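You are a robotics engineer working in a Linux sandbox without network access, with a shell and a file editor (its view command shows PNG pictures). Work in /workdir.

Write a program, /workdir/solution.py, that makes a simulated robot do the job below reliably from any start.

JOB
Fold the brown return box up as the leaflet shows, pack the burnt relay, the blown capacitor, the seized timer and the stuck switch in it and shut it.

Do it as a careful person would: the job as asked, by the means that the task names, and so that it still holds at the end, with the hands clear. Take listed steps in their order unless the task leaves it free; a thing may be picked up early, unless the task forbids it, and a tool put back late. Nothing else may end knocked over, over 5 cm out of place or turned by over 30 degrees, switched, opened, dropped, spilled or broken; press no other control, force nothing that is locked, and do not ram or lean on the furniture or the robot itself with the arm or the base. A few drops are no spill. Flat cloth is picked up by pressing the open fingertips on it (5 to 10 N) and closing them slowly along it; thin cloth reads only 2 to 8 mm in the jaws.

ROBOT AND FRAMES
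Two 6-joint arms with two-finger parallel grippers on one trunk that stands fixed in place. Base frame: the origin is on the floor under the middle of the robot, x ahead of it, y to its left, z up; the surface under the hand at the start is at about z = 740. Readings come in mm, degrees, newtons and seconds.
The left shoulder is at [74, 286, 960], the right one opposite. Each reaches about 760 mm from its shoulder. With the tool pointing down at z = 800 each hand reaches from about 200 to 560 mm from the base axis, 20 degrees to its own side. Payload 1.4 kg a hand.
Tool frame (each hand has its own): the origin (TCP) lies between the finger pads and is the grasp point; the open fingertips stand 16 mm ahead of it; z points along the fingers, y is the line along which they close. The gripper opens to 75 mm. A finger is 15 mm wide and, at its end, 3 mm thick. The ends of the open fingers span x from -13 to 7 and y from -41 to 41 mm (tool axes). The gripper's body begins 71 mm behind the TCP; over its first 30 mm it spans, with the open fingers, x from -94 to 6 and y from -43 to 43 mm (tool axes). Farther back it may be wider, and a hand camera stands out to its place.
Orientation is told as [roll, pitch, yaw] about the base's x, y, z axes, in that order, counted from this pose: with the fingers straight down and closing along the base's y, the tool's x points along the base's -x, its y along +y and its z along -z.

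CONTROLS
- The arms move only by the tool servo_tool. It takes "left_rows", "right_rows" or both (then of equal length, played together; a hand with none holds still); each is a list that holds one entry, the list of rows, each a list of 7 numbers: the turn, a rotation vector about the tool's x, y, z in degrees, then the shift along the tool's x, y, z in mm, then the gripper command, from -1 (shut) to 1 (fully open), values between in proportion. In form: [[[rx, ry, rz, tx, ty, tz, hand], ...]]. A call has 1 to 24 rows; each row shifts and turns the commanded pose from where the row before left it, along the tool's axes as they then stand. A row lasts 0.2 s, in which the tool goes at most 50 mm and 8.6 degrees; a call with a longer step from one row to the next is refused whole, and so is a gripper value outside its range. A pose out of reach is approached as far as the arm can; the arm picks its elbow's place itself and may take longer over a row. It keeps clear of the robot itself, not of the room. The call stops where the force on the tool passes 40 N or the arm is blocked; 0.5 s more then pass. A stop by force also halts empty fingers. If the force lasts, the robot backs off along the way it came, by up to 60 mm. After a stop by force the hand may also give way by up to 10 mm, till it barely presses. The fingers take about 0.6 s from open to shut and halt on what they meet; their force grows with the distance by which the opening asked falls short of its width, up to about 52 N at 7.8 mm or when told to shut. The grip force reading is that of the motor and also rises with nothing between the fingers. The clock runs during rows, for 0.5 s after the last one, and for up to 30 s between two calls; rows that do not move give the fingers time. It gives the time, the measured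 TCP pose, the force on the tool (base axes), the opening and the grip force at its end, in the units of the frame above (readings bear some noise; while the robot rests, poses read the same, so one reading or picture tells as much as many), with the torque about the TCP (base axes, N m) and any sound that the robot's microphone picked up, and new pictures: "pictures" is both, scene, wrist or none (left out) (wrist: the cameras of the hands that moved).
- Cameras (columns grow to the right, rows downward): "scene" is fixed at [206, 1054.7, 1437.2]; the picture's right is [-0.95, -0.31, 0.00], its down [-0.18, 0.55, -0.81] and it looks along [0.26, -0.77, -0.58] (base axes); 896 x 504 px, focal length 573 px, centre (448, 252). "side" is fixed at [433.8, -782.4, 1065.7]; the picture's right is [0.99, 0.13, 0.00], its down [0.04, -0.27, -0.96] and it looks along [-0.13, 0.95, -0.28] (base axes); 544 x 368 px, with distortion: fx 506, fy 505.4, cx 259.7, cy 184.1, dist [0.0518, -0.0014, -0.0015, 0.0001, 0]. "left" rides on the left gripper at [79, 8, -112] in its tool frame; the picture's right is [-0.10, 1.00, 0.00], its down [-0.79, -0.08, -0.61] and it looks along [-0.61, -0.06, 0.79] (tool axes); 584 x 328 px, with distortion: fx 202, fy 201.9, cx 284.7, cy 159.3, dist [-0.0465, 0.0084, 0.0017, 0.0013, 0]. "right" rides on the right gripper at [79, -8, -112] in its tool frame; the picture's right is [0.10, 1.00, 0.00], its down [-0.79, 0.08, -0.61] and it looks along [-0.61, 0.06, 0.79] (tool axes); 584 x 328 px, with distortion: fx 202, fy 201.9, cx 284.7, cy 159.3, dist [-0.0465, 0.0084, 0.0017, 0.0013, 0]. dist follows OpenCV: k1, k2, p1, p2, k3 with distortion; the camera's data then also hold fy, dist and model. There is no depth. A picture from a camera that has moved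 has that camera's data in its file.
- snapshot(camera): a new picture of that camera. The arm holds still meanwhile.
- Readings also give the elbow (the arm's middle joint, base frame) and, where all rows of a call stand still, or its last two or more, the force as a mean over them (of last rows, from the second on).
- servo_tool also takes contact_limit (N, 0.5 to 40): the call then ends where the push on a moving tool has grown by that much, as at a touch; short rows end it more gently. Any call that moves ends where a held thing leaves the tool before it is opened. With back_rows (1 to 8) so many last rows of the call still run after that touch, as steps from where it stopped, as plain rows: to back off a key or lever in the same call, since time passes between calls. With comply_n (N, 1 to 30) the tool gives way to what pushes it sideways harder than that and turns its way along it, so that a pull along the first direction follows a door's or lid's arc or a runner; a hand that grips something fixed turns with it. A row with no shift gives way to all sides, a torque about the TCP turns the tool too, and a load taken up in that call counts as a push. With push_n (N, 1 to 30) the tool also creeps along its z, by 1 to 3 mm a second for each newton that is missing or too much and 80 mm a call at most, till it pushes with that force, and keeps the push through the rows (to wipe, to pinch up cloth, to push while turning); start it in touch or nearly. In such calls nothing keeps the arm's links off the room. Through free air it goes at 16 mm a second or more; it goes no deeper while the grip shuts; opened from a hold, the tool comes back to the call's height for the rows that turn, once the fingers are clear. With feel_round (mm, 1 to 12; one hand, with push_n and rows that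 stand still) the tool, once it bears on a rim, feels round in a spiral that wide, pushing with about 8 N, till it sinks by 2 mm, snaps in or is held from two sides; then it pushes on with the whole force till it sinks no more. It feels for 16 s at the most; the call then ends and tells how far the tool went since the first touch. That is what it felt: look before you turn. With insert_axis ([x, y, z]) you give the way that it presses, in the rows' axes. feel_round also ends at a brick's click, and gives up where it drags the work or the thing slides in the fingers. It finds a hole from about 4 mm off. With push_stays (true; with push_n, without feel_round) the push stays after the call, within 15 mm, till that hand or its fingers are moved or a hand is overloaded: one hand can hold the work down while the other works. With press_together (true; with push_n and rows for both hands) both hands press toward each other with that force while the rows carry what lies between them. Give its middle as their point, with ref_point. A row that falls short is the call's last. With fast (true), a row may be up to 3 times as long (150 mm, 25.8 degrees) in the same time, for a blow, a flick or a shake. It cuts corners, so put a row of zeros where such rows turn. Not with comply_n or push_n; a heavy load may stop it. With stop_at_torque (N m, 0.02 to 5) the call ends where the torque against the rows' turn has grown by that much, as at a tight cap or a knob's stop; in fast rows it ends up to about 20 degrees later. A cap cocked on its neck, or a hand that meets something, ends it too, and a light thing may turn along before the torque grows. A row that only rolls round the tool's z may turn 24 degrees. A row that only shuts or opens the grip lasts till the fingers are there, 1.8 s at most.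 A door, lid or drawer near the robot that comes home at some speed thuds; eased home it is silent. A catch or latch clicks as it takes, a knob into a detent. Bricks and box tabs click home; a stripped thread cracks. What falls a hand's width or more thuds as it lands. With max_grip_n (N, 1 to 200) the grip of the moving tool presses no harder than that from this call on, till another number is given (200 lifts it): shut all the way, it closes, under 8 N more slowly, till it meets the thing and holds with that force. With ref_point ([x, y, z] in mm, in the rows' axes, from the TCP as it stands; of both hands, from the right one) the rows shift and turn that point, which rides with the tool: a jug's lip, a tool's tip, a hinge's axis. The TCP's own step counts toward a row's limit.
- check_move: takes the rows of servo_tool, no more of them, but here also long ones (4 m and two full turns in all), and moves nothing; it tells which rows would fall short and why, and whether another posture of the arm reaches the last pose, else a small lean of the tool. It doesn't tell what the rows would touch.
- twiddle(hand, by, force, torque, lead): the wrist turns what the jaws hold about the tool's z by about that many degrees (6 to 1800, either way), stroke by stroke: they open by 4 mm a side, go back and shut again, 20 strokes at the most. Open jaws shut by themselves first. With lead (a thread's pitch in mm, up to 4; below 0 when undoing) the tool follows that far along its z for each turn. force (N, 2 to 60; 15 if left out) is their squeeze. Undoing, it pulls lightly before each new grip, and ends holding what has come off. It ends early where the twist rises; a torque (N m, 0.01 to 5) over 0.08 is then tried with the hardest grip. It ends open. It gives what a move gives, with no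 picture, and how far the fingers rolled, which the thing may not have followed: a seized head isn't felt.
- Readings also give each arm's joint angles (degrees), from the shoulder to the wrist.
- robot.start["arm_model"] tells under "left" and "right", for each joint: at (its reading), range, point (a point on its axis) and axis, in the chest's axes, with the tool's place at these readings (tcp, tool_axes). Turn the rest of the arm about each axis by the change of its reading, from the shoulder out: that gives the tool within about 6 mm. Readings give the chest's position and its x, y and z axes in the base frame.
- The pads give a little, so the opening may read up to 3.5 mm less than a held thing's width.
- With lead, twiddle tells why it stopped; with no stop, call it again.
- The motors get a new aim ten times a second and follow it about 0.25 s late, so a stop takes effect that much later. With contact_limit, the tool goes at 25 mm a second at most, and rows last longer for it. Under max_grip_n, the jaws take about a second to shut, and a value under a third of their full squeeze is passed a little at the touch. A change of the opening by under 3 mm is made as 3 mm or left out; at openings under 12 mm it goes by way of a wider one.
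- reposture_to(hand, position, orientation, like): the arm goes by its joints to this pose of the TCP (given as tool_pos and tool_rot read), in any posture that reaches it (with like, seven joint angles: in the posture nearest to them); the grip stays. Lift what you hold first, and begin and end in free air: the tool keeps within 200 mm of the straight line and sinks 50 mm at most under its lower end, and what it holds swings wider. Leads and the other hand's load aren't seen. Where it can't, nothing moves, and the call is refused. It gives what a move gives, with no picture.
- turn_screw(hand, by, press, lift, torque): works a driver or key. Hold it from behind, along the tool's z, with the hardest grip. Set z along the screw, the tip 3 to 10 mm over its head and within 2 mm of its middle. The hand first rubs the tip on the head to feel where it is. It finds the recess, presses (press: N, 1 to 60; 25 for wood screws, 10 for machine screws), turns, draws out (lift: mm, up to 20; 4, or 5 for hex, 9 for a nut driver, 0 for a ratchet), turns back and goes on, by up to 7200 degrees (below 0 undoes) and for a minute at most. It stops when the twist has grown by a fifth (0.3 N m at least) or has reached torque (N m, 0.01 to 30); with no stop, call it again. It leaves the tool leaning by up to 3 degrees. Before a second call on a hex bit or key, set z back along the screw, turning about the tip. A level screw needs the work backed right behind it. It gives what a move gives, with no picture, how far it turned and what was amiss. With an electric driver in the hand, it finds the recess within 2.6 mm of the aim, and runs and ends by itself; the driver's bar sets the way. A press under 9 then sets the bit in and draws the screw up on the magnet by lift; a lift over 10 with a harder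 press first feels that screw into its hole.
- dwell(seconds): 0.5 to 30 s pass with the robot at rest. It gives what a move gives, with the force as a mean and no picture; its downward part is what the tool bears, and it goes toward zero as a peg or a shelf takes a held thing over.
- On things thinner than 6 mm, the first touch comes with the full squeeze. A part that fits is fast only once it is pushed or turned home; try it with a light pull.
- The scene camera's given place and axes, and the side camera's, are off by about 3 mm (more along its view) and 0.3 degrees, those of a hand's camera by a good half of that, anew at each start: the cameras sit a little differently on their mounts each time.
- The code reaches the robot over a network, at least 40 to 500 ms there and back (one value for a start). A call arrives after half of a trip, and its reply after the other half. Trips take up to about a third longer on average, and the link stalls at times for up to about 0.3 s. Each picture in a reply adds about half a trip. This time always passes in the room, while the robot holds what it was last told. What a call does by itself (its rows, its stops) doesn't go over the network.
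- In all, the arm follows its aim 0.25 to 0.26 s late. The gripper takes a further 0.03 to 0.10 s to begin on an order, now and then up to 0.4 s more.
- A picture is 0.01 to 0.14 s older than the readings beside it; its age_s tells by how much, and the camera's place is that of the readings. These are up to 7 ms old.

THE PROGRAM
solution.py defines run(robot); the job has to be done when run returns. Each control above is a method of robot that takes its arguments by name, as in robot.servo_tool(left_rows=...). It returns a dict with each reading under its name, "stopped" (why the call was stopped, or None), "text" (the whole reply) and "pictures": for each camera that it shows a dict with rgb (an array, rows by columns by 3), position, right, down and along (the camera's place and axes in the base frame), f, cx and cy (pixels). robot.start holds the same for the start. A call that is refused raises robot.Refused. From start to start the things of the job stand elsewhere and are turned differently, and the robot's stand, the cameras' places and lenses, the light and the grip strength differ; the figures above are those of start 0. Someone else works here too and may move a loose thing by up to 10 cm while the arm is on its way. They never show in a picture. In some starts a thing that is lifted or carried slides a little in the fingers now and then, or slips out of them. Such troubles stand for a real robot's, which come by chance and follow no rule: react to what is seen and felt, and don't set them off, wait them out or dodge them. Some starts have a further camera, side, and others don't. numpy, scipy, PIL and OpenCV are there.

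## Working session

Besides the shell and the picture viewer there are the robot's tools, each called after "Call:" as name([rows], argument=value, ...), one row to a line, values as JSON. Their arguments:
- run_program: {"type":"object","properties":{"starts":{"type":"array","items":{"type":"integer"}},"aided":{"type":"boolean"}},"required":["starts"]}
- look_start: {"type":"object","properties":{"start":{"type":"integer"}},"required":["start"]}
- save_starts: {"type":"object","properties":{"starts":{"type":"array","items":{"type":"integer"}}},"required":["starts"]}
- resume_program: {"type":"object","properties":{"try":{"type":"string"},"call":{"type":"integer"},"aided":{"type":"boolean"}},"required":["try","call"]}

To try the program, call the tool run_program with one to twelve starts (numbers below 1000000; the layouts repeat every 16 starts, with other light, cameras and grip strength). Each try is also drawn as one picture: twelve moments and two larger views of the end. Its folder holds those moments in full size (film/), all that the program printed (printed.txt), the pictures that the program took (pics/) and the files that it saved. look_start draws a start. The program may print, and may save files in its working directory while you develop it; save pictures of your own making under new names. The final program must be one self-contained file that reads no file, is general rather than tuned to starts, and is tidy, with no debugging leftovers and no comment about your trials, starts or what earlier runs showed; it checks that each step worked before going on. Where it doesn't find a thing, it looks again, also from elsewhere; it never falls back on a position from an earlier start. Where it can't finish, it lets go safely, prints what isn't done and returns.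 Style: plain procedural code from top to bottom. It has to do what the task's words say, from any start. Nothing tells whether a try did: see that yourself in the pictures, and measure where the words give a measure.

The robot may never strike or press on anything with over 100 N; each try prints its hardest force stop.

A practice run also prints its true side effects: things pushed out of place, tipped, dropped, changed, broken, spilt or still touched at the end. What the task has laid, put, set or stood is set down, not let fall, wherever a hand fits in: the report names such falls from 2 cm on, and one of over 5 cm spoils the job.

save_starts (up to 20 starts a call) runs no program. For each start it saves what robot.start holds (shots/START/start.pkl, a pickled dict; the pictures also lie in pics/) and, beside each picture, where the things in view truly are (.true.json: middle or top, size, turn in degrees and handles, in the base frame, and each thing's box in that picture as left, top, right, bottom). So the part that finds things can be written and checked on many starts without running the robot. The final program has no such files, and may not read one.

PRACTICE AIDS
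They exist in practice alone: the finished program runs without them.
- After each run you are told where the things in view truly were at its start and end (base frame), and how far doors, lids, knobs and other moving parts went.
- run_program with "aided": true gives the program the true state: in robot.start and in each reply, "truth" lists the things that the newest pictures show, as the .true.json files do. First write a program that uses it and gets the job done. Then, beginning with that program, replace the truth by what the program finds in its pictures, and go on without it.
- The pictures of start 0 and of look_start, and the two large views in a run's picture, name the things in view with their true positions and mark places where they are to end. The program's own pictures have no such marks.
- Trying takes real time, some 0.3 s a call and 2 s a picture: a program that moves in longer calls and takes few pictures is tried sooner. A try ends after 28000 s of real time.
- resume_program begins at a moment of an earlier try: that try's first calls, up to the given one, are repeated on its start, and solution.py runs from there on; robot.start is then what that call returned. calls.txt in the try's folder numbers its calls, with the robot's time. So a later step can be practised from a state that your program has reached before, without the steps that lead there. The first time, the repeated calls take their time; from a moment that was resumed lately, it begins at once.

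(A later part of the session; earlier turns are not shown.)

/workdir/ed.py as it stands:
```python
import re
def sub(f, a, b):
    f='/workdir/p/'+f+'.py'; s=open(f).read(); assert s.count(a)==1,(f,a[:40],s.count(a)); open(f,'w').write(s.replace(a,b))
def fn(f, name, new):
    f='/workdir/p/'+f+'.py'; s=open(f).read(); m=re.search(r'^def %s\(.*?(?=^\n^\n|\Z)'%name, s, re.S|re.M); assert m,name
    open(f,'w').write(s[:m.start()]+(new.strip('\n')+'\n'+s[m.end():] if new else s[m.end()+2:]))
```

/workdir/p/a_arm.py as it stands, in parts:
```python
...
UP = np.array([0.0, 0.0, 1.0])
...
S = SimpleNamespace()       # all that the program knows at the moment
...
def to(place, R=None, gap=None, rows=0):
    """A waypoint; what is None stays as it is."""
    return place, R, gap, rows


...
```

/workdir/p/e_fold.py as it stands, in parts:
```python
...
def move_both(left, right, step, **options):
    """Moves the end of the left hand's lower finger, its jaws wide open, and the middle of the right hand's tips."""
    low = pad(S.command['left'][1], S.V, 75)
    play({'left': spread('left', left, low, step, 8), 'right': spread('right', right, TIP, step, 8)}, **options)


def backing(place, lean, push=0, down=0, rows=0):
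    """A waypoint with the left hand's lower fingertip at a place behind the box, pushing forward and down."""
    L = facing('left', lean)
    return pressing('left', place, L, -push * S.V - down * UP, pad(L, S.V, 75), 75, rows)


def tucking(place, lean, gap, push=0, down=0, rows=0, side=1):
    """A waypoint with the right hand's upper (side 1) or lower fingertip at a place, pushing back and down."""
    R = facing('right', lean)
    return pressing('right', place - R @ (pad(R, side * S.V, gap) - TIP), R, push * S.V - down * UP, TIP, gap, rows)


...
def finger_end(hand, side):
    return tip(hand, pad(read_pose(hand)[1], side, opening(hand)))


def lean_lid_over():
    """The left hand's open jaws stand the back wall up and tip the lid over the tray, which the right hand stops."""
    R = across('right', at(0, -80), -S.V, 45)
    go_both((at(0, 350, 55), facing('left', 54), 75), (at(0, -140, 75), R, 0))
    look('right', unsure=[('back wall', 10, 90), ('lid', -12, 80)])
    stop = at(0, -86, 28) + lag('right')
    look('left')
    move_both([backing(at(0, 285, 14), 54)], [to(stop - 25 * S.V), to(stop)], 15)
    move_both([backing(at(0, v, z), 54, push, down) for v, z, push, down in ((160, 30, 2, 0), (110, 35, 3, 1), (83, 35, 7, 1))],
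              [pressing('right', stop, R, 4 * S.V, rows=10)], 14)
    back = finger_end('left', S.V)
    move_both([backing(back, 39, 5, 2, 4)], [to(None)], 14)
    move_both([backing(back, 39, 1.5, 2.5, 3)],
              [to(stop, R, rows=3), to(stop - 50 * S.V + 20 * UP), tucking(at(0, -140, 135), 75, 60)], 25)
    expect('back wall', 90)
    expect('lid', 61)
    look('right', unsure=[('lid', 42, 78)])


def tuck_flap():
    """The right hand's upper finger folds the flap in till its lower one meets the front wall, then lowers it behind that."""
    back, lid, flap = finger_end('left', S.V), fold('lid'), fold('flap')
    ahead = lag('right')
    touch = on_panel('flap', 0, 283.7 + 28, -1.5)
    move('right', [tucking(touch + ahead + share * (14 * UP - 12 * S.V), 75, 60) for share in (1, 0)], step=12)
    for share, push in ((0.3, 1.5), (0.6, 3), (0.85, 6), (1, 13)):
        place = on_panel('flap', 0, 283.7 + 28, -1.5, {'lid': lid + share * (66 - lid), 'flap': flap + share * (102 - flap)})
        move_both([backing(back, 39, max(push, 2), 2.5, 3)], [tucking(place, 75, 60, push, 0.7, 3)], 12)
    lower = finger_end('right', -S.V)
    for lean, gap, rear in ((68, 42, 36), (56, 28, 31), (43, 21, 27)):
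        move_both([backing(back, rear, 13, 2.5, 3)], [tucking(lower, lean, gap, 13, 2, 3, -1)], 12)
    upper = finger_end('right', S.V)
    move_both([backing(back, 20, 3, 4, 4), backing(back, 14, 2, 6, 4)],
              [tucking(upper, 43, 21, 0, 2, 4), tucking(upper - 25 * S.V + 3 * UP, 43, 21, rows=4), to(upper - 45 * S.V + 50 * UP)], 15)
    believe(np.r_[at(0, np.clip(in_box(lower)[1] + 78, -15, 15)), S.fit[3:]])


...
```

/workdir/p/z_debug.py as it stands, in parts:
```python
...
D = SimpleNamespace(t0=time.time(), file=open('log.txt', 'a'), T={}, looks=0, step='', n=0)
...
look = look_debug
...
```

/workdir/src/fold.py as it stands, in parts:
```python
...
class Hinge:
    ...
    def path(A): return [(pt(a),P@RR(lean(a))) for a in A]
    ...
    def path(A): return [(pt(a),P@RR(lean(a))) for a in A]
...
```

```bash
cd /workdir; grep -h -B1 -A1 "left the tool" runs/064*/log.txt | cut -c1-150 | head -60
```

```text
241 1789/537 fold_ear>swing_ear r14 L(-52,112,27) e(2,30,1) F(2,4,0) o2  
      !! ['stopped in row 12 (left hand): the held thing left the tool; the commanded pose is now the measured one']
242 1801/539 fold_ear>swing_ear r5 R(63,-29,8) e(-28,20,34) F(-0,3,16) o0 
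--
296 2257/671 fold_front>roll_front r2 R(1,-77,14) e(1,-2,-3) F(1,-1,-1) o13  
      !! ['stopped in row 2 (right hand): the held thing left the tool; the commanded pose is now the measured one']
297 2269/674 fold_front>roll_front r11 L(-13,24,-5) e(36,-64,88) F(1,2,18) o0 
--
331 2250/664 fold_front>roll_front r2 R(4,-68,5) e(3,1,2) F(-0,1,0) o22  
      !! ['stopped in row 2 (right hand): the held thing left the tool; the commanded pose is now the measured one']
332 2265/667 fold_front>roll_front r11 L(-13,14,12) e(40,-57,91) F(-1,2,20) o0 
333 2274/669 fold_front>roll_front r2 R(3,-75,5) e(2,-3,3) F(-1,0,0) o16  
      !! ['stopped in row 2 (right hand): the held thing left the tool; the commanded pose is now the measured one']
334 2283/672 fold_front>roll_front r11 L(-11,13,12) e(40,-57,92) F(1,1,20) o0 
--
493 3241/964 pack_part>put_down r6 R(38,36,7) e(7,5,10) F(-2,-1,2) o29  
      !! ['stopped in row 6 (right hand): the held thing left the tool; the commanded pose is now the measured one']
494 3245/965 put_down>release r4 R(36,33,62) e(-2,-2,-5) F(1,1,-1) o45 
--
520 3349/1015 take_part>grip r1 R(202,-81,3) e(2,-2,10) F(-3,-1,1) o41  
      !! ['stopped in row 1 (right hand): the held thing left the tool; the commanded pose is now the measured one']
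521 3352/1016 take_part>carry r2 R(197,-80,38) e(-2,-3,-5) F(-7,-1,-0) o41 
--
268 1759/515 fold_front>roll_front r2 R(4,-79,8) e(3,-4,-5) F(2,1,-0) o14  
      !! ['stopped in row 2 (right hand): the held thing left the tool; the commanded pose is now the measured one']
269 1775/518 fold_front>roll_front r10 L(-6,15,10) e(38,-57,88) F(-2,2,20) o0 
--
281 1919/561 fold_front>roll_front r2 R(3,-68,9) e(2,1,-3) F(-0,-1,1) o21  
      !! ['stopped in row 2 (right hand): the held thing left the tool; the commanded pose is now the measured one']
282 1932/564 fold_front>roll_front r11 L(-14,7,17) e(37,-59,89) F(-0,1,19) o0 
283 1941/566 fold_front>roll_front r2 R(3,-71,9) e(2,1,-3) F(-0,0,-1) o15  
      !! ['stopped in row 2 (right hand): the held thing left the tool; the commanded pose is now the measured one']
284 1956/568 fold_front>roll_front r11 L(-15,7,17) e(36,-59,90) F(-1,3,19) o0 
285 1965/570 fold_front>roll_front r2 R(2,-74,9) e(1,1,-3) F(-0,-0,0) o11  
      !! ['stopped in row 2 (right hand): the held thing left the tool; the commanded pose is now the measured one']
286 1979/573 fold_front>roll_front r11 L(-15,6,17) e(36,-59,89) F(1,0,19) o0 
--
281 1981/577 fold_front>roll_front r2 R(4,-65,15) e(8,-2,25) F(-0,0,0) o26  
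      !! ['stopped in row 1 (right hand): the held thing left the tool; the commanded pose is now the measured one']
282 1995/580 fold_front>roll_front r11 L(-11,15,10) e(37,-60,87) F(-0,3,20) o0 
--
284 2015/583 fold_front>roll_front r2 R(3,-67,3) e(3,1,-3) F(-0,1,-0) o22  
      !! ['stopped in row 2 (right hand): the held thing left the tool; the commanded pose is now the measured one']
285 2031/586 fold_front>roll_front r11 L(-11,14,10) e(37,-60,88) F(-0,2,19) o0 
286 2040/587 fold_front>roll_front r2 R(3,-72,3) e(3,-0,-3) F(-0,-0,-1) o18  
      !! ['stopped in row 2 (right hand): the held thing left the tool; the commanded pose is now the measured one']
287 2055/590 fold_front>roll_front r11 L(-10,13,10) e(37,-60,89) F(-1,1,19) o0 
288 2065/592 fold_front>roll_front r2 R(3,-76,3) e(3,-1,-3) F(0,-1,-1) o10  
      !! ['stopped in row 2 (right hand): the held thing left the tool; the commanded pose is now the measured one']
289 2080/595 fold_front>roll_front r11 L(-9,12,10) e(37,-60,89) F(-2,2,19) o0 
--
323 2365/670 fold_front>roll_front r3 R(-0,-72,37) e(4,-10,10) F(-0,-0,-0) o34  
      !! ['stopped in row 3 (right hand): the held thing left the tool; the commanded pose is now the measured one']
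324 2375/673 fold_front>roll_front r11 L(-8,8,10) e(44,-64,90) F(-1,2,20) o0 
325 2381/675 fold_front>roll_front r3 R(-0,-72,32) e(5,-6,17) F(-0,0,1) o28  
      !! ['stopped in row 3 (right hand): the held thing left the tool; the commanded pose is now the measured one']
326 2392/678 fold_front>roll_front r11 L(-7,7,10) e(44,-63,91) F(-2,3,20) o0 
--
329 2412/683 fold_front>roll_front r2 R(-0,-72,4) e(-1,-4,0) F(1,0,-0) o22  
      !! ['stopped in row 2 (right hand): the held thing left the tool; the commanded pose is now the measured one']
```

```bash
cd /workdir; cat > /tmp/e.py <<'EOF'
from ed import *
sub('e_fold', """    move_both([backing(back, 20, 3, 4, 4), backing(back, 14, 2, 6, 4)],
              [tucking(upper, 43, 21, 0, 2, 4), tucking(upper - 25 * S.V + 3 * UP, 43, 21, rows=4), to(upper - 45 * S.V + 50 * UP)], 15)
""", """    move_both([backing(back, 20, 3, 4, 4)], [tucking(upper, 43, 21, 0, 2, 4)], 15)
    move_both([backing(back, 14, 2, 6, 4)],
              [tucking(upper - 25 * S.V + 3 * UP, 43, 21, rows=4), to(upper - 45 * S.V + 50 * UP)], 15)
""")
sub('e_fold', "look('right', unsure=[('lid', 42, 78)])", "look('right', unsure=[('lid', 42, 78), ('flap', 16, 76)])")
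EOF
python3 - <<'EOF'
import sys; sys.path.insert(0,'/workdir'); exec(open('/tmp/e.py').read())
EOF
cat > x_sab.py <<'EOF'

_tuck = tuck_flap
def tuck_flap():
    D.tucks = getattr(D, 'tucks', 0) + 1
    if D.tucks > 1:
        return _tuck()
    back = finger_end('left', S.V)
    move_both([backing(back, 20, 3, 4, 4), backing(back, 14, 2, 6, 4)], [to(None)], 15)
EOF
python3 build.py 064_start187:17 pics=move_both,shut_lid,tuck_flap tries=2 extra=x_sab.py
```

```text
resume 064_start187 call 432 t 806.2
2081 lines
```

Call:
resume_program(try="064_start187", call=432, aided=true)

```text
start 187: the program ran to its end; ended at 907 s after 45 calls; force stops 0; side effects: none; picture: runs/069_start187/film.png
truly, at the start (base frame, mm): brown return box middle [338.0, 290.0, 741.0], turned -108.0 degrees; burnt relay middle [219.0, 42.0, 750.0], turned 171.0 degrees; brown return box inside top [339.0, 290.0, 743.0], turned -108.0 degrees; blown capacitor middle [472.0, -237.0, 750.0], turned 168.0 degrees; seized timer middle [278.0, -219.0, 751.0], turned -40.0 degrees; stuck switch middle [384.0, 47.0, 750.0], turned -3.0 degrees; brown return box right side middle [302.0, 180.0, 741.0], turned to 0.0 degrees (shut 90.0, open 0.0); brown return box right back ear middle [403.0, 148.0, 741.0], turned to 0.0 degrees (shut 90.0, open 0.0); brown return box back wall middle [439.0, 258.0, 741.0], turned to -0.0 degrees (shut 90.0, open 0.0); brown return box right front ear middle [200.0, 213.0, 741.0], turned to -0.0 degrees (shut 90.0, open 0.0); brown return box front wall middle [237.0, 323.0, 741.0], turned to -0.0 degrees (shut 90.0, open 0.0); brown return box right lid wing middle [506.0, 125.0, 741.0], turned to 0.0 degrees (shut 90.0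, open 0.0); brown return box wall top middle [210.0, 331.0, 741.0], turned to -0.0 degrees (shut 90.0, open 0.0); brown return box lid middle [535.0, 227.0, 741.0], turned to 0.0 degrees (shut 90.0, open 0.0); brown return box left side middle [373.0, 401.0, 741.0], turned to 0.0 degrees (shut 90.0, open 0.0); brown return box inner wall middle [184.0, 340.0, 741.0], turned to 0.0 degrees (shut 90.0, open 0.0)
truly, at the end (base frame, mm): brown return box middle [387.0, -197.0, 741.0], turned 3.0 degrees; burnt relay middle [433.0, -230.0, 753.0], turned -176.0 degrees; brown return box inside top [387.0, -196.0, 743.0], turned 3.0 degrees; blown capacitor middle [422.0, -170.0, 753.0], turned -178.0 degrees; seized timer middle [344.0, -176.0, 754.0], turned 2.0 degrees; stuck switch middle [355.0, -230.0, 753.0], turned 4.0 degrees; brown return box wall top middle [392.0, -276.0, 791.0], turned to 86.0 degrees (shut 90.0, open 0.0); brown return box front wall middle [392.0, -279.0, 766.0], turned to 89.4 degrees (shut 90.0, open 0.0); brown return box inner wall middle [391.0, -272.0, 767.0], turned to 93.1 degrees (shut 90.0, open 0.0); brown return box left side middle [296.0, -203.0, 766.0], turned to 90.9 degrees (shut 90.0, open 0.0); brown return box left lid wing middle [296.0, -124.0, 853.0], turned to 92.9 degrees (shut 90.0, open 0.0); brown return box lid flap middle [382.0, -121.0, 948.0], turned to 1.2 degrees (shut 90.0, open 0.0); brown return box left back ear middle [319.0, -122.0, 766.0], turned to 87.8 degrees (shut 90.0, open 0.0); brown return box lid middle [381.0, -100.0, 854.0], turned to 52.7 degrees (shut 90.0, open 0.0); brown return box right side middle [479.0, -192.0, 766.0], turned to 89.1 degrees (shut 90.0, open 0.0); brown return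 box back wall middle [381.0, -100.0, 760.0], turned to 49.3 degrees (shut 90.0, open 0.0)
truly, parts that move: brown return box right side turns from 90 (shut) to 0 (open) degrees: 0 at the start, 0 to 89.1 on the way, 89.1 at the end; brown return box right back ear turns from 90 (shut) to 0 (open) degrees: 0 at the start, 0 to 90.5 on the way, 88.2 at the end; brown return box back wall turns from 90 (shut) to 0 (open) degrees: -0 at the start, -0 to 90.5 on the way, 49.3 at the end; brown return box right front ear turns from 90 (shut) to 0 (open) degrees: -0 at the start, -0 to -0 on the way, -0 at the end; brown return box front wall turns from 90 (shut) to 0 (open) degrees: -0 at the start, -0 to 90.5 on the way, 89.4 at the end; brown return box right lid wing turns from 90 (shut) to 0 (open) degrees: 0 at the start, 0 to 93.7 on the way, 92.9 at the end; brown return box wall top turns from 90 (shut) to 0 (open) degrees: -0 at the start, -0 to 86.1 on the way, 86 at the end; brown return box lid turns from 90 (shut) to 0 (open) degrees: 0 at the start, -0.3 to 90.1 on the way, 52.7 at the end
Trouble when trying to shut the lid: the lid does not stay shut.
Trouble when trying to shut the lid: the lid does not stay shut.
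Not done: shut the lid.
17:432/95s FAILED  real 461
```

```bash
cd /workdir; ./sl | cut -c1-250
```

```text
===== 17 shut the lid after call 432
433 go_both r13 L(1,354,58) e(1,4,3) F(0,-1,2) o74 R(-2,-140,73) e(-2,0,-2) F(-3,1,1) o31 
434     lean_lid_over>look right TRUE FL=52 LW=93 RW=94 box(388,-173,741,88 t0)
        FIT BW=29 LID=6 FL=48 LW=92 RW=93 box(379,-173,735,88) err(-2,1,2) off(-3,-20,-4) good 0.98 of 78 [8, 1.5, [('back wall', 10, 90), ('lid', -12, 80)]]
435     lean_lid_over>look left TRUE FL=52 LW=93 RW=94 box(388,-173,741,88 t0)
        FIT BW=29 LID=6 FL=48 LW=92 RW=93 box(384,-170,739,88) err(1,-2,-3) off(1,-16,0) good 0.68 of 31 
436 move_both r6 L(-3,267,46) e(-1,4,2) F(1,1,2) o74 R(-5,-91,22) e(-2,-2,-4) F(1,0,0) o0 FL=52 LW=93 RW=94 BW=32 box(388,-173,741,88 t0)
437 move_both r18 L(-6,52,74) e(5,16,-14) F(1,4,2) o74 R(-5,-84,28) e(0,-8,-5) F(0,-3,0) o0 BW=90 LID=43 LW=93 RW=94 box(386,-173,742,89 t0)
438 move_both r4 L(-7,43,66) e(5,19,-13) F(-1,4,0) o74 R(-4,-85,28) e(2,-9,-5) F(0,-2,0) o0 BW=90 LID=64 FL=51 LW=93 box(386,-174,741,90 t0)
439 move_both r11 L(-7,44,65) e(6,-2,7) F(0,2,2) o74 R(1,-151,105) e(1,-2,-2) F(0,1,1) o60 BW=90 LID=64 FL=51 LW=93 RW=94 box(386,-174,741,90 t0)
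440     lean_lid_over>look right TRUE BW=90 LID=64 FL=51 LW=93 RW=94 box(386,-174,741,90 t0)
        FIT BW=90 LID=65 FL=49 LW=92 RW=93 box(373,-173,735,89) err(-2,1,3) off(-6,-19,-4) good 0.99 of 43 [8, 1.5, [('lid', 42, 78), ('flap', 16, 76)]]
441 move_both r8 L(-1,33,59) e(11,-8,25) F(-3,5,6) o74 R(10,-148,110) e(1,-1,-2) F(0,1,0) o60 BW=90 LID=86 FL=36 LW=93 RW=94 box(383,-186,741,91 t0)
442 go r13 R(-1,-67,95) e(-1,-2,-2) F(3,2,0) o36 
443 shut_lid r9 R(2,-65,59) e(4,1,24) F(-1,-1,13) o24 BW=90 LID=89 LW=93 box(383,-186,741,91 t0)
444 move_both r7 L(-2,76,130) e(-1,0,-6) F(2,-3,0) o74 R(2,-65,59) e(4,1,24) F(0,-1,15) o24 FL=-3 LID=89 LW=93 BW=90 RW=94 box(383,-187,741,91 t0)
445 shut_lid r9 R(-2,-95,109) e(-2,0,-3) F(0,0,0) o24 FL=20 LID=75 BW=85 LW=93 RW=94 box(383,-187,741,91 t0)
446 go r24 L(-169,589,205) e(1,0,10) F(2,1,2) o56 
447 lid_is_shut r8 R(-1,-213,89) e(-1,0,-1) F(0,1,0) o75 
448     lid_is_shut>lid_is_shut right TRUE LW=93 FL=22 RW=94 box(383,-186,741,91 t0)
        FIT SHUT False BW=55 LID=45 FL=39 LW=92 RW=93 box(374,-186,736,90) err(-3,1,2) off(-6,-19,-4) good 0.97 of 75
##### Trouble when trying to shut the lid: the lid does not stay shut.
449 go r10 R(-162,-235,193) e(-2,-2,-1) F(1,0,0) o51 
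450     run>find_again scene TRUE LW=93 FL=22 LID=51 RW=94 BW=49 box(383,-186,741,91 t0)
        LOCATE scene True BW=55 LID=45 FL=55 LW=92 RW=93 box(386,-181,740,91) err(0,0,0) off(0,0,0)
451 go_both r13 L(0,355,60) e(0,5,5) F(0,0,1) o75 R(-2,-143,76) e(-2,-3,1) F(-1,0,0) o0 
452     lean_lid_over>look right TRUE RW=94 LW=93 LID=51 box(383,-186,741,91 t0)
        FIT BW=59 LID=35 FL=55 LW=92 RW=93 box(377,-188,737,91) err(-2,2,2) off(-8,-13,-4) good 0.89 of 68 [8, 1.5, [('back wall', 10, 90), ('lid', -12, 80)]]
453     lean_lid_over>look left TRUE RW=94 LW=93 LID=51 box(383,-186,741,91 t0)
        FIT BW=59 LID=35 FL=55 LW=92 RW=93 box(384,-177,740,92) err(1,-5,-2) off(0,-9,0) good 0.87 of 43 
454 move_both r6 L(-4,267,46) e(0,4,2) F(1,0,2) o75 R(-9,-96,22) e(-2,-2,-2) F(2,-1,-1) o0 BW=49 LID=51 LW=93 RW=94 FL=22 box(383,-186,741,91 t0)
455 move_both r18 L(-11,52,73) e(2,16,-19) F(0,4,0) o75 R(-11,-85,28) e(-1,-5,-4) F(0,-2,-1) o0 BW=90 LID=57 FL=22 LW=93 RW=93 box(383,-181,741,91 t0)
456 move_both r4 L(-15,42,59) e(2,19,-20) F(-1,3,-1) o75 R(-11,-85,28) e(-1,-5,-4) F(0,-2,-1) o0 BW=90 FL=22 LID=71 LW=93 RW=93 box(381,-181,741,92 t0)
457 move_both r11 L(-15,44,57) e(2,-1,1) F(0,0,0) o75 R(-2,-149,104) e(-2,0,-2) F(0,1,0) o60 BW=89 LID=74 FL=22 LW=93 RW=93 box(381,-181,741,92 t0)
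458     lean_lid_over>look right TRUE BW=89 LID=74 FL=22 LW=93 RW=93 box(381,-181,741,92 t0)
        FIT BW=90 LID=73 FL=21 LW=92 RW=93 box(367,-178,734,91) err(-2,0,2) off(-12,-11,-4) good 0.90 of 39 [8, 1.5, [('lid', 42, 78), ('flap', 16, 76)]]
459 tuck_flap r7 R(2,-104,67) e(0,-3,-2) F(0,-2,0) o60 BW=89 FL=22 LID=74 LW=93 RW=93 box(381,-181,741,92 t0)
460 move_both r3 L(-1,44,60) e(6,1,4) F(0,0,1) o75 R(-2,-97,59) e(0,-2,0) F(-1,2,2) o60 BW=87 FL=22 LID=78 LW=93 RW=93 box(381,-181,741,92 t0)
461 move_both r3 L(-2,44,59) e(5,6,-2) F(0,1,1) o75 R(-5,-86,55) e(-1,-2,-1) F(0,-1,0) o60 FL=24 BW=86 LID=80 LW=93 RW=93 box(381,-181,741,92 t0)
462 move_both r3 L(-6,39,61) e(3,19,-17) F(1,3,0) o75 R(-5,-78,57) e(3,-9,-2) F(0,-5,2) o60 FL=24 BW=90 LID=76 LW=93 RW=93 box(380,-184,741,93 t0)
463 move_both r5 L(-6,37,63) e(11,54,-58) F(-1,12,1) o75 R(-3,-75,57) e(14,-25,-9) F(-1,-11,2) o60 FL=24 BW=90 LID=76 LW=93 RW=93 box(381,-183,741,94 t0)
464 move_both r3 L(-7,37,62) e(9,60,-60) F(-1,14,1) o75 R(-4,-75,45) e(20,-27,-10) F(-1,-8,3) o42 FL=24 BW=90 LID=84 LW=93 box(380,-181,741,94 t0)
465 move_both r3 L(-7,36,58) e(7,67,-62) F(-1,14,3) o75 R(-3,-74,44) e(26,-33,-9) F(0,-13,2) o29 FL=8 BW=90 LID=88 LW=93 box(379,-180,741,94 t0)
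466 move_both r3 L(-7,37,56) e(6,74,-62) F(-2,15,4) o75 R(1,-72,47) e(33,-38,-3) F(-1,-16,7) o23 FL=-15 BW=90 LID=89 LW=93 box(381,-178,741,94 t0)
467 move_both r7 L(-4,34,56) e(5,4,11) F(0,1,2) o75 R(6,-83,49) e(9,-8,6) F(0,-1,0) o22 FL=-20 BW=90 LID=89 LW=93 box(383,-184,741,95 t0) 
      !! ['stopped in row 7 (right hand): the held thing left the tool; the commanded pose is now the measured one']
468 move_both r8 L(-2,21,56) e(11,-19,29) F(-3,6,10) o75 R(-2,-111,99) e(-3,-1,-6) F(0,1,-1) o21 BW=90 LID=89 FL=-20 LW=93 box(387,-197,741,93 t0)
469 go r7 R(-1,-65,98) e(-1,0,1) F(-1,0,-1) o24 
470 shut_lid r9 R(0,-64,59) e(3,2,22) F(0,0,12) o24 FL=-26 BW=90 LID=89 LW=93 box(387,-197,741,93 t0)
471 move_both r8 L(-4,67,130) e(-2,-3,-3) F(1,-2,0) o75 R(0,-63,58) e(3,4,22) F(-1,1,13) o24 FL=-29 LID=90 LW=93 BW=90 box(387,-197,741,93 t0)
472 shut_lid r9 R(-2,-92,109) e(-2,3,-3) F(2,1,0) o24 FL=-2 LID=78 BW=86 LW=93 box(387,-197,741,93 t0)
473 go r24 L(-106,598,190) e(1,1,-1) F(-1,0,0) o75 
474 go r1 L(-142,606,194) e(0,0,-2) F(2,2,0) o45 
475 lid_is_shut r8 R(0,-211,89) e(0,2,-1) F(-2,2,1) o75 
476     lid_is_shut>lid_is_shut right TRUE LW=93 LID=53 RW=93 BW=49 box(387,-197,741,93 t0)
        FIT SHUT False BW=57 LID=45 FL=36 LW=92 RW=93 box(374,-198,736,93) err(-3,1,2) off(-12,-11,-4) good 0.91 of 72
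##### Trouble when trying to shut the lid: the lid does not stay shut.
477 go r11 R(-170,-213,194) e(0,1,0) F(1,-1,1) o58 
##### Not done: shut the lid.
##### 17:432/95s FAILED  real 461
```

```bash
cd /workdir; cat mp.py; ls runs/069_start187/pics | tr '\n' ' '; echo; ls runs/068_start187/pics | tr '\n' ' '; for d in runs/064_start*; do echo -n "$d "; grep -A40 "===== 15" $d/log.txt | grep -o "FL=[0-9-]*" | head -2 | tr '\n' ' '; grep -A60 "===== 16" $d/log.txt | grep TRUE | grep -o "FL=[0-9-]*" | head -1; echo; done
```

```text
import sys,glob,cv2,numpy as np
d=sorted(glob.glob('/workdir/runs/%s*/'%(sys.argv[1] if sys.argv[1]!='-' else '[0-9]')))[-1]
ims=[]
for n in sys.argv[2:]:
    f=sorted(glob.glob(d+'pics/*%s*.png'%n))[0]; im=cv2.resize(cv2.imread(f),(584,328)); cv2.putText(im,f.split('/')[-1],(4,320),0,0.5,(255,255,255),1,cv2.LINE_AA); ims.append(im)
while len(ims)%2: ims.append(ims[0]*0)
cv2.imwrite('/workdir/v/mp.png',np.vstack([np.hstack(ims[i:i+2]) for i in range(0,len(ims),2)]))
486_right.json 486_right.png 488_right.json 488_right.png 489_left.json 489_left.png 490_left.json 490_left.png 490_right.json 490_right.png 491_left.json 491_left.png 491_right.json 491_right.png 492_left.json 492_left.png 492_right.json 492_right.png 493_left.json 493_left.png 493_right.json 493_right.png 494_right.json 494_right.png 495_left.json 495_left.png 495_right.json 495_right.png 497_right.json 497_right.png 498_left.json 498_left.png 498_right.json 498_right.png 499_right.json 499_right.png 502_right.json 502_right.png 505_scene.json 505_scene.png 507_right.json 507_right.png 508_left.json 508_left.png 509_left.json 509_left.png 509_right.json 509_right.png 510_left.json 510_left.png 510_right.json 510_right.png 511_left.json 511_left.png 511_right.json 511_right.png 512_left.json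 512_left.png 512_right.json 512_right.png 513_right.json 513_right.png 514_right.json 514_right.png 515_left.json 515_left.png 515_right.json 515_right.png 516_left.json 516_left.png 516_right.json 516_right.png 517_left.json 517_left.png 517_right.json 517_right.png 518_left.json 518_left.png 518_right.json 518_right.png 519_left.json 519_left.png 519_right.json 519_right.png 520_left.json 520_left.png 520_right.json 520_right.png 521_left.json 521_left.png 521_right.json 521_right.png 522_left.json 522_left.png 522_right.json 522_right.png 523_left.json 523_left.png 523_right.json 523_right.png 525_right.json 525_right.png 526_left.json 526_left.png 526_right.json 526_right.png 527_right.json 527_right.png 532_right.json 532_right.png 
486_right.json 486_right.png 488_right.json 488_right.png 489_left.json 489_left.png 490_left.json 490_left.png 490_right.json 490_right.png 491_left.json 491_left.png 491_right.json 491_right.png 492_left.json 492_left.png 492_right.json 492_right.png 493_left.json 493_left.png 493_right.json 493_right.png 494_right.json 494_right.png 495_right.json 495_right.png 496_left.json 496_left.png 496_right.json 496_right.png 497_left.json 497_left.png 497_right.json 497_right.png 498_left.json 498_left.png 498_right.json 498_right.png 499_left.json 499_left.png 499_right.json 499_right.png 500_left.json 500_left.png 500_right.json 500_right.png 501_left.json 501_left.png 501_right.json 501_right.png 502_left.json 502_left.png 502_right.json 502_right.png 503_left.json 503_left.png 503_right.json 503_right.png 505_right.json 505_right.png 506_left.json 506_left.png 506_right.json 506_right.png 507_right.json 507_right.png 511_right.json 511_right.png runs/064_start176 FL=60 FL=66 
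runs/064_start177 
runs/064_start179 FL=42 FL=40 FL=41

runs/064_start180 
runs/064_start181 FL=51 FL=47 
runs/064_start183 
runs/064_start184 
runs/064_start185 FL=53 FL=59 
runs/064_start187 FL=52 FL=48 
runs/064_start189 
runs/064_start190 
runs/064_start191 FL=52 FL=47 
```

```bash
cd /workdir; python3 mp.py 068 493_r 495_r 499_r 500_r 501_r 502_r; cp v/mp.png v/mp1.png; python3 mp.py 069 513_r 514_r 518_r 519_r 520_r 521_r; for d in 176 179 181 185 191; do echo $d; sed -n '/===== 14/,/===== 15/p' runs/064_start$d/log.txt | grep -E "sweep|TRUE|FIT" | cut -c1-170 | tail -9; done
```

```text
176
419     fold_on_lid>look left TRUE RW=94 LW=95 BW=16 RBe=86 LBe=87 RS=91 LS=89 WT=90 box(392,-169,741,92 t0)
        FIT FW=90 WT=90 IW=90 BW=16 LS=90 LFe=90 LBe=85 LW=94 RS=90 RFe=90 RBe=86 RW=93 box(391,-170,735,92) err(1,4,-1) off(-1,-6,-7) good 0.77 of 63  cpu 0.2
424 3142/939 fold_on_lid>sweep r3 L(-1,307,11) e(-2,14,-15) F(0,-0,-5) o0 
425 3146/940 fold_on_lid>sweep r2 L(-3,301,23) e(-5,17,-14) F(-0,3,-4) o0 
426 3150/942 fold_on_lid>sweep r3 L(-4,292,31) e(-9,27,-6) F(-3,5,-2) o0 
427 3155/943 fold_on_lid>sweep r2 L(-2,280,35) e(-8,30,2) F(-4,5,1) o0 
428 3164/946 fold_on_lid>sweep r12 L(-2,324,107) e(-2,5,-0) F(-1,1,-0) o0 
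430     fold_on_lid>look left TRUE FL=60 LW=95 RW=94 BW=16 LBe=87 RBe=86 LS=89 RS=91 WT=90 box(392,-169,741,92 t0)
        FIT FW=90 WT=90 IW=90 BW=17 FL=66 LS=90 LFe=90 LBe=85 LW=94 RS=90 RFe=90 RBe=86 RW=93 box(389,-153,733,91) err(-0,4,-2) off(-1,-6,-7) good 0.84 of 43 [10, 3, [('f
179
        FIT FW=90 WT=90 IW=90 BW=16 LS=90 LFe=90 LBe=84 LW=92 RS=90 RFe=90 RBe=90 RW=94 box(387,-165,737,90) err(-1,4,0) off(0,-7,-3) good 0.67 of 40  cpu 0.3
324     fold_on_lid>look left TRUE RW=94 LW=93 BW=15 LBe=86 RBe=88 RS=92 LS=89 WT=92 box(388,-160,741,90 t0)
        FIT FW=90 WT=90 IW=90 BW=16 LS=90 LFe=90 LBe=84 LW=92 RS=90 RFe=90 RBe=90 RW=94 box(389,-156,744,90) err(-3,-4,-1) off(1,1,2) good 0.65 of 49  cpu 0.8
329 2368/705 fold_on_lid>sweep r3 L(-0,302,11) e(-0,9,-18) F(1,0,-6) o0 
330 2373/707 fold_on_lid>sweep r3 L(1,297,20) e(-1,15,-16) F(2,3,-6) o0 
331 2378/708 fold_on_lid>sweep r3 L(0,282,28) e(-4,19,-6) F(-1,2,-0) o0 
332 2390/711 fold_on_lid>sweep r12 L(-1,324,102) e(-0,6,-4) F(-0,1,-1) o0 
334     fold_on_lid>look left TRUE FL=42 LW=93 RW=94 BW=15 LBe=86 RBe=88 LS=89 RS=92 WT=92 box(387,-159,741,90 t0)
        FIT FW=90 WT=90 IW=90 BW=17 FL=40 LS=90 LFe=90 LBe=84 LW=92 RS=90 RFe=90 RBe=90 RW=94 box(387,-158,742,90) err(-4,0,-2) off(1,1,2) good 0.51 of 26 [10, 3, [('flap
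181
459     fold_on_lid>look left TRUE RW=91 LW=93 BW=14 RBe=80 LBe=86 RS=90 LS=92 WT=83 box(385,-178,741,86 t0)
        FIT FW=90 WT=90 IW=90 BW=18 LS=90 LFe=90 LBe=78 LW=91 RS=90 RFe=90 RBe=80 RW=92 box(390,-179,745,86) err(-4,-2,-2) off(14,-26,2) good 0.65 of 56  cpu 0.2
464 3081/908 fold_on_lid>sweep r3 L(-3,303,11) e(-3,10,-18) F(1,0,-4) o0 
465 3086/910 fold_on_lid>sweep r3 L(-4,298,23) e(-6,16,-14) F(-1,2,-4) o0 
466 3093/911 fold_on_lid>sweep r3 L(-5,284,29) e(-10,21,-6) F(0,2,-2) o0 
467 3096/912 fold_on_lid>sweep r1 L(-6,276,29) e(-11,22,-3) F(-5,5,-1) o0 
468 3110/915 fold_on_lid>sweep r12 L(-2,322,105) e(-1,3,-2) F(0,-1,-0) o0 
470     fold_on_lid>look left TRUE FL=51 RW=91 LW=93 BW=14 RBe=80 LBe=86 RS=90 LS=92 WT=83 box(386,-179,741,86 t0)
        FIT FW=90 WT=90 IW=90 BW=14 FL=47 LS=90 LFe=90 LBe=78 LW=91 RS=90 RFe=90 RBe=80 RW=92 box(388,-185,743,87) err(-3,2,-3) off(14,-26,2) good 0.84 of 34 [10, 3, [('f
185
400     fold_on_lid>look left TRUE RW=93 LW=93 BW=16 RBe=87 LBe=88 RS=92 LS=90 WT=93 box(390,-161,741,87 t0)
        FIT FW=90 WT=90 IW=90 BW=16 LS=90 LFe=90 LBe=89 LW=93 RS=90 RFe=90 RBe=95 RW=92 box(402,-160,737,89) err(-1,7,1) off(16,2,-5) good 0.79 of 64  cpu 0.2
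405 2532/732 fold_on_lid>sweep r3 L(-4,306,16) e(-4,14,-15) F(-1,1,-5) o0 
406 2536/733 fold_on_lid>sweep r2 L(-5,301,29) e(-6,17,-12) F(3,3,-4) o0 
407 2541/735 fold_on_lid>sweep r4 L(-7,288,35) e(-11,23,-6) F(-2,4,-1) o0 
408 2544/736 fold_on_lid>sweep r2 L(-6,280,38) e(-10,27,0) F(-4,5,0) o0 
409 2553/739 fold_on_lid>sweep r12 L(-3,324,115) e(-4,6,2) F(-1,0,0) o0 
411     fold_on_lid>look left TRUE FL=53 RW=93 LW=93 BW=16 RBe=87 LBe=88 RS=92 LS=90 WT=93 box(390,-162,741,87 t0)
        FIT FW=90 WT=90 IW=90 BW=15 FL=59 LS=90 LFe=90 LBe=89 LW=93 RS=90 RFe=90 RBe=95 RW=92 box(403,-144,735,89) err(-1,5,1) off(16,2,-5) good 0.74 of 38 [10, 3, [('fla
191
380     fold_on_lid>look left TRUE RW=94 LW=94 BW=15 RBe=85 LBe=85 RS=90 LS=90 WT=90 box(390,-174,741,90 t0)
        FIT FW=90 WT=90 IW=90 BW=17 LS=90 LFe=90 LBe=84 LW=92 RS=90 RFe=90 RBe=84 RW=93 box(387,-176,737,89) err(1,-4,-5) off(23,11,-4) good 0.56 of 40  cpu 0.2
385 2619/773 fold_on_lid>sweep r3 L(-4,305,9) e(-5,12,-17) F(1,1,-5) o0 
386 2622/774 fold_on_lid>sweep r3 L(-4,300,21) e(-7,17,-14) F(1,4,-1) o0 
387 2626/775 fold_on_lid>sweep r3 L(-4,285,29) e(-9,21,-4) F(-2,5,-2) o0 
388 2630/776 fold_on_lid>sweep r2 L(-4,279,30) e(-10,26,-0) F(-3,5,0) o0 
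389 2639/779 fold_on_lid>sweep r12 L(-5,324,105) e(-5,5,1) F(0,-0,-2) o0 
391     fold_on_lid>look left TRUE FL=52 LW=94 RW=94 BW=15 LBe=85 RBe=85 LS=90 RS=90 WT=90 box(390,-174,741,90 t0)
        FIT FW=90 WT=90 IW=90 BW=16 FL=47 LS=90 LFe=90 LBe=84 LW=92 RS=90 RFe=90 RBe=84 RW=93 box(382,-172,736,89) err(-1,1,-6) off(23,11,-4) good 0.78 of 29 [10, 3, [('f
```

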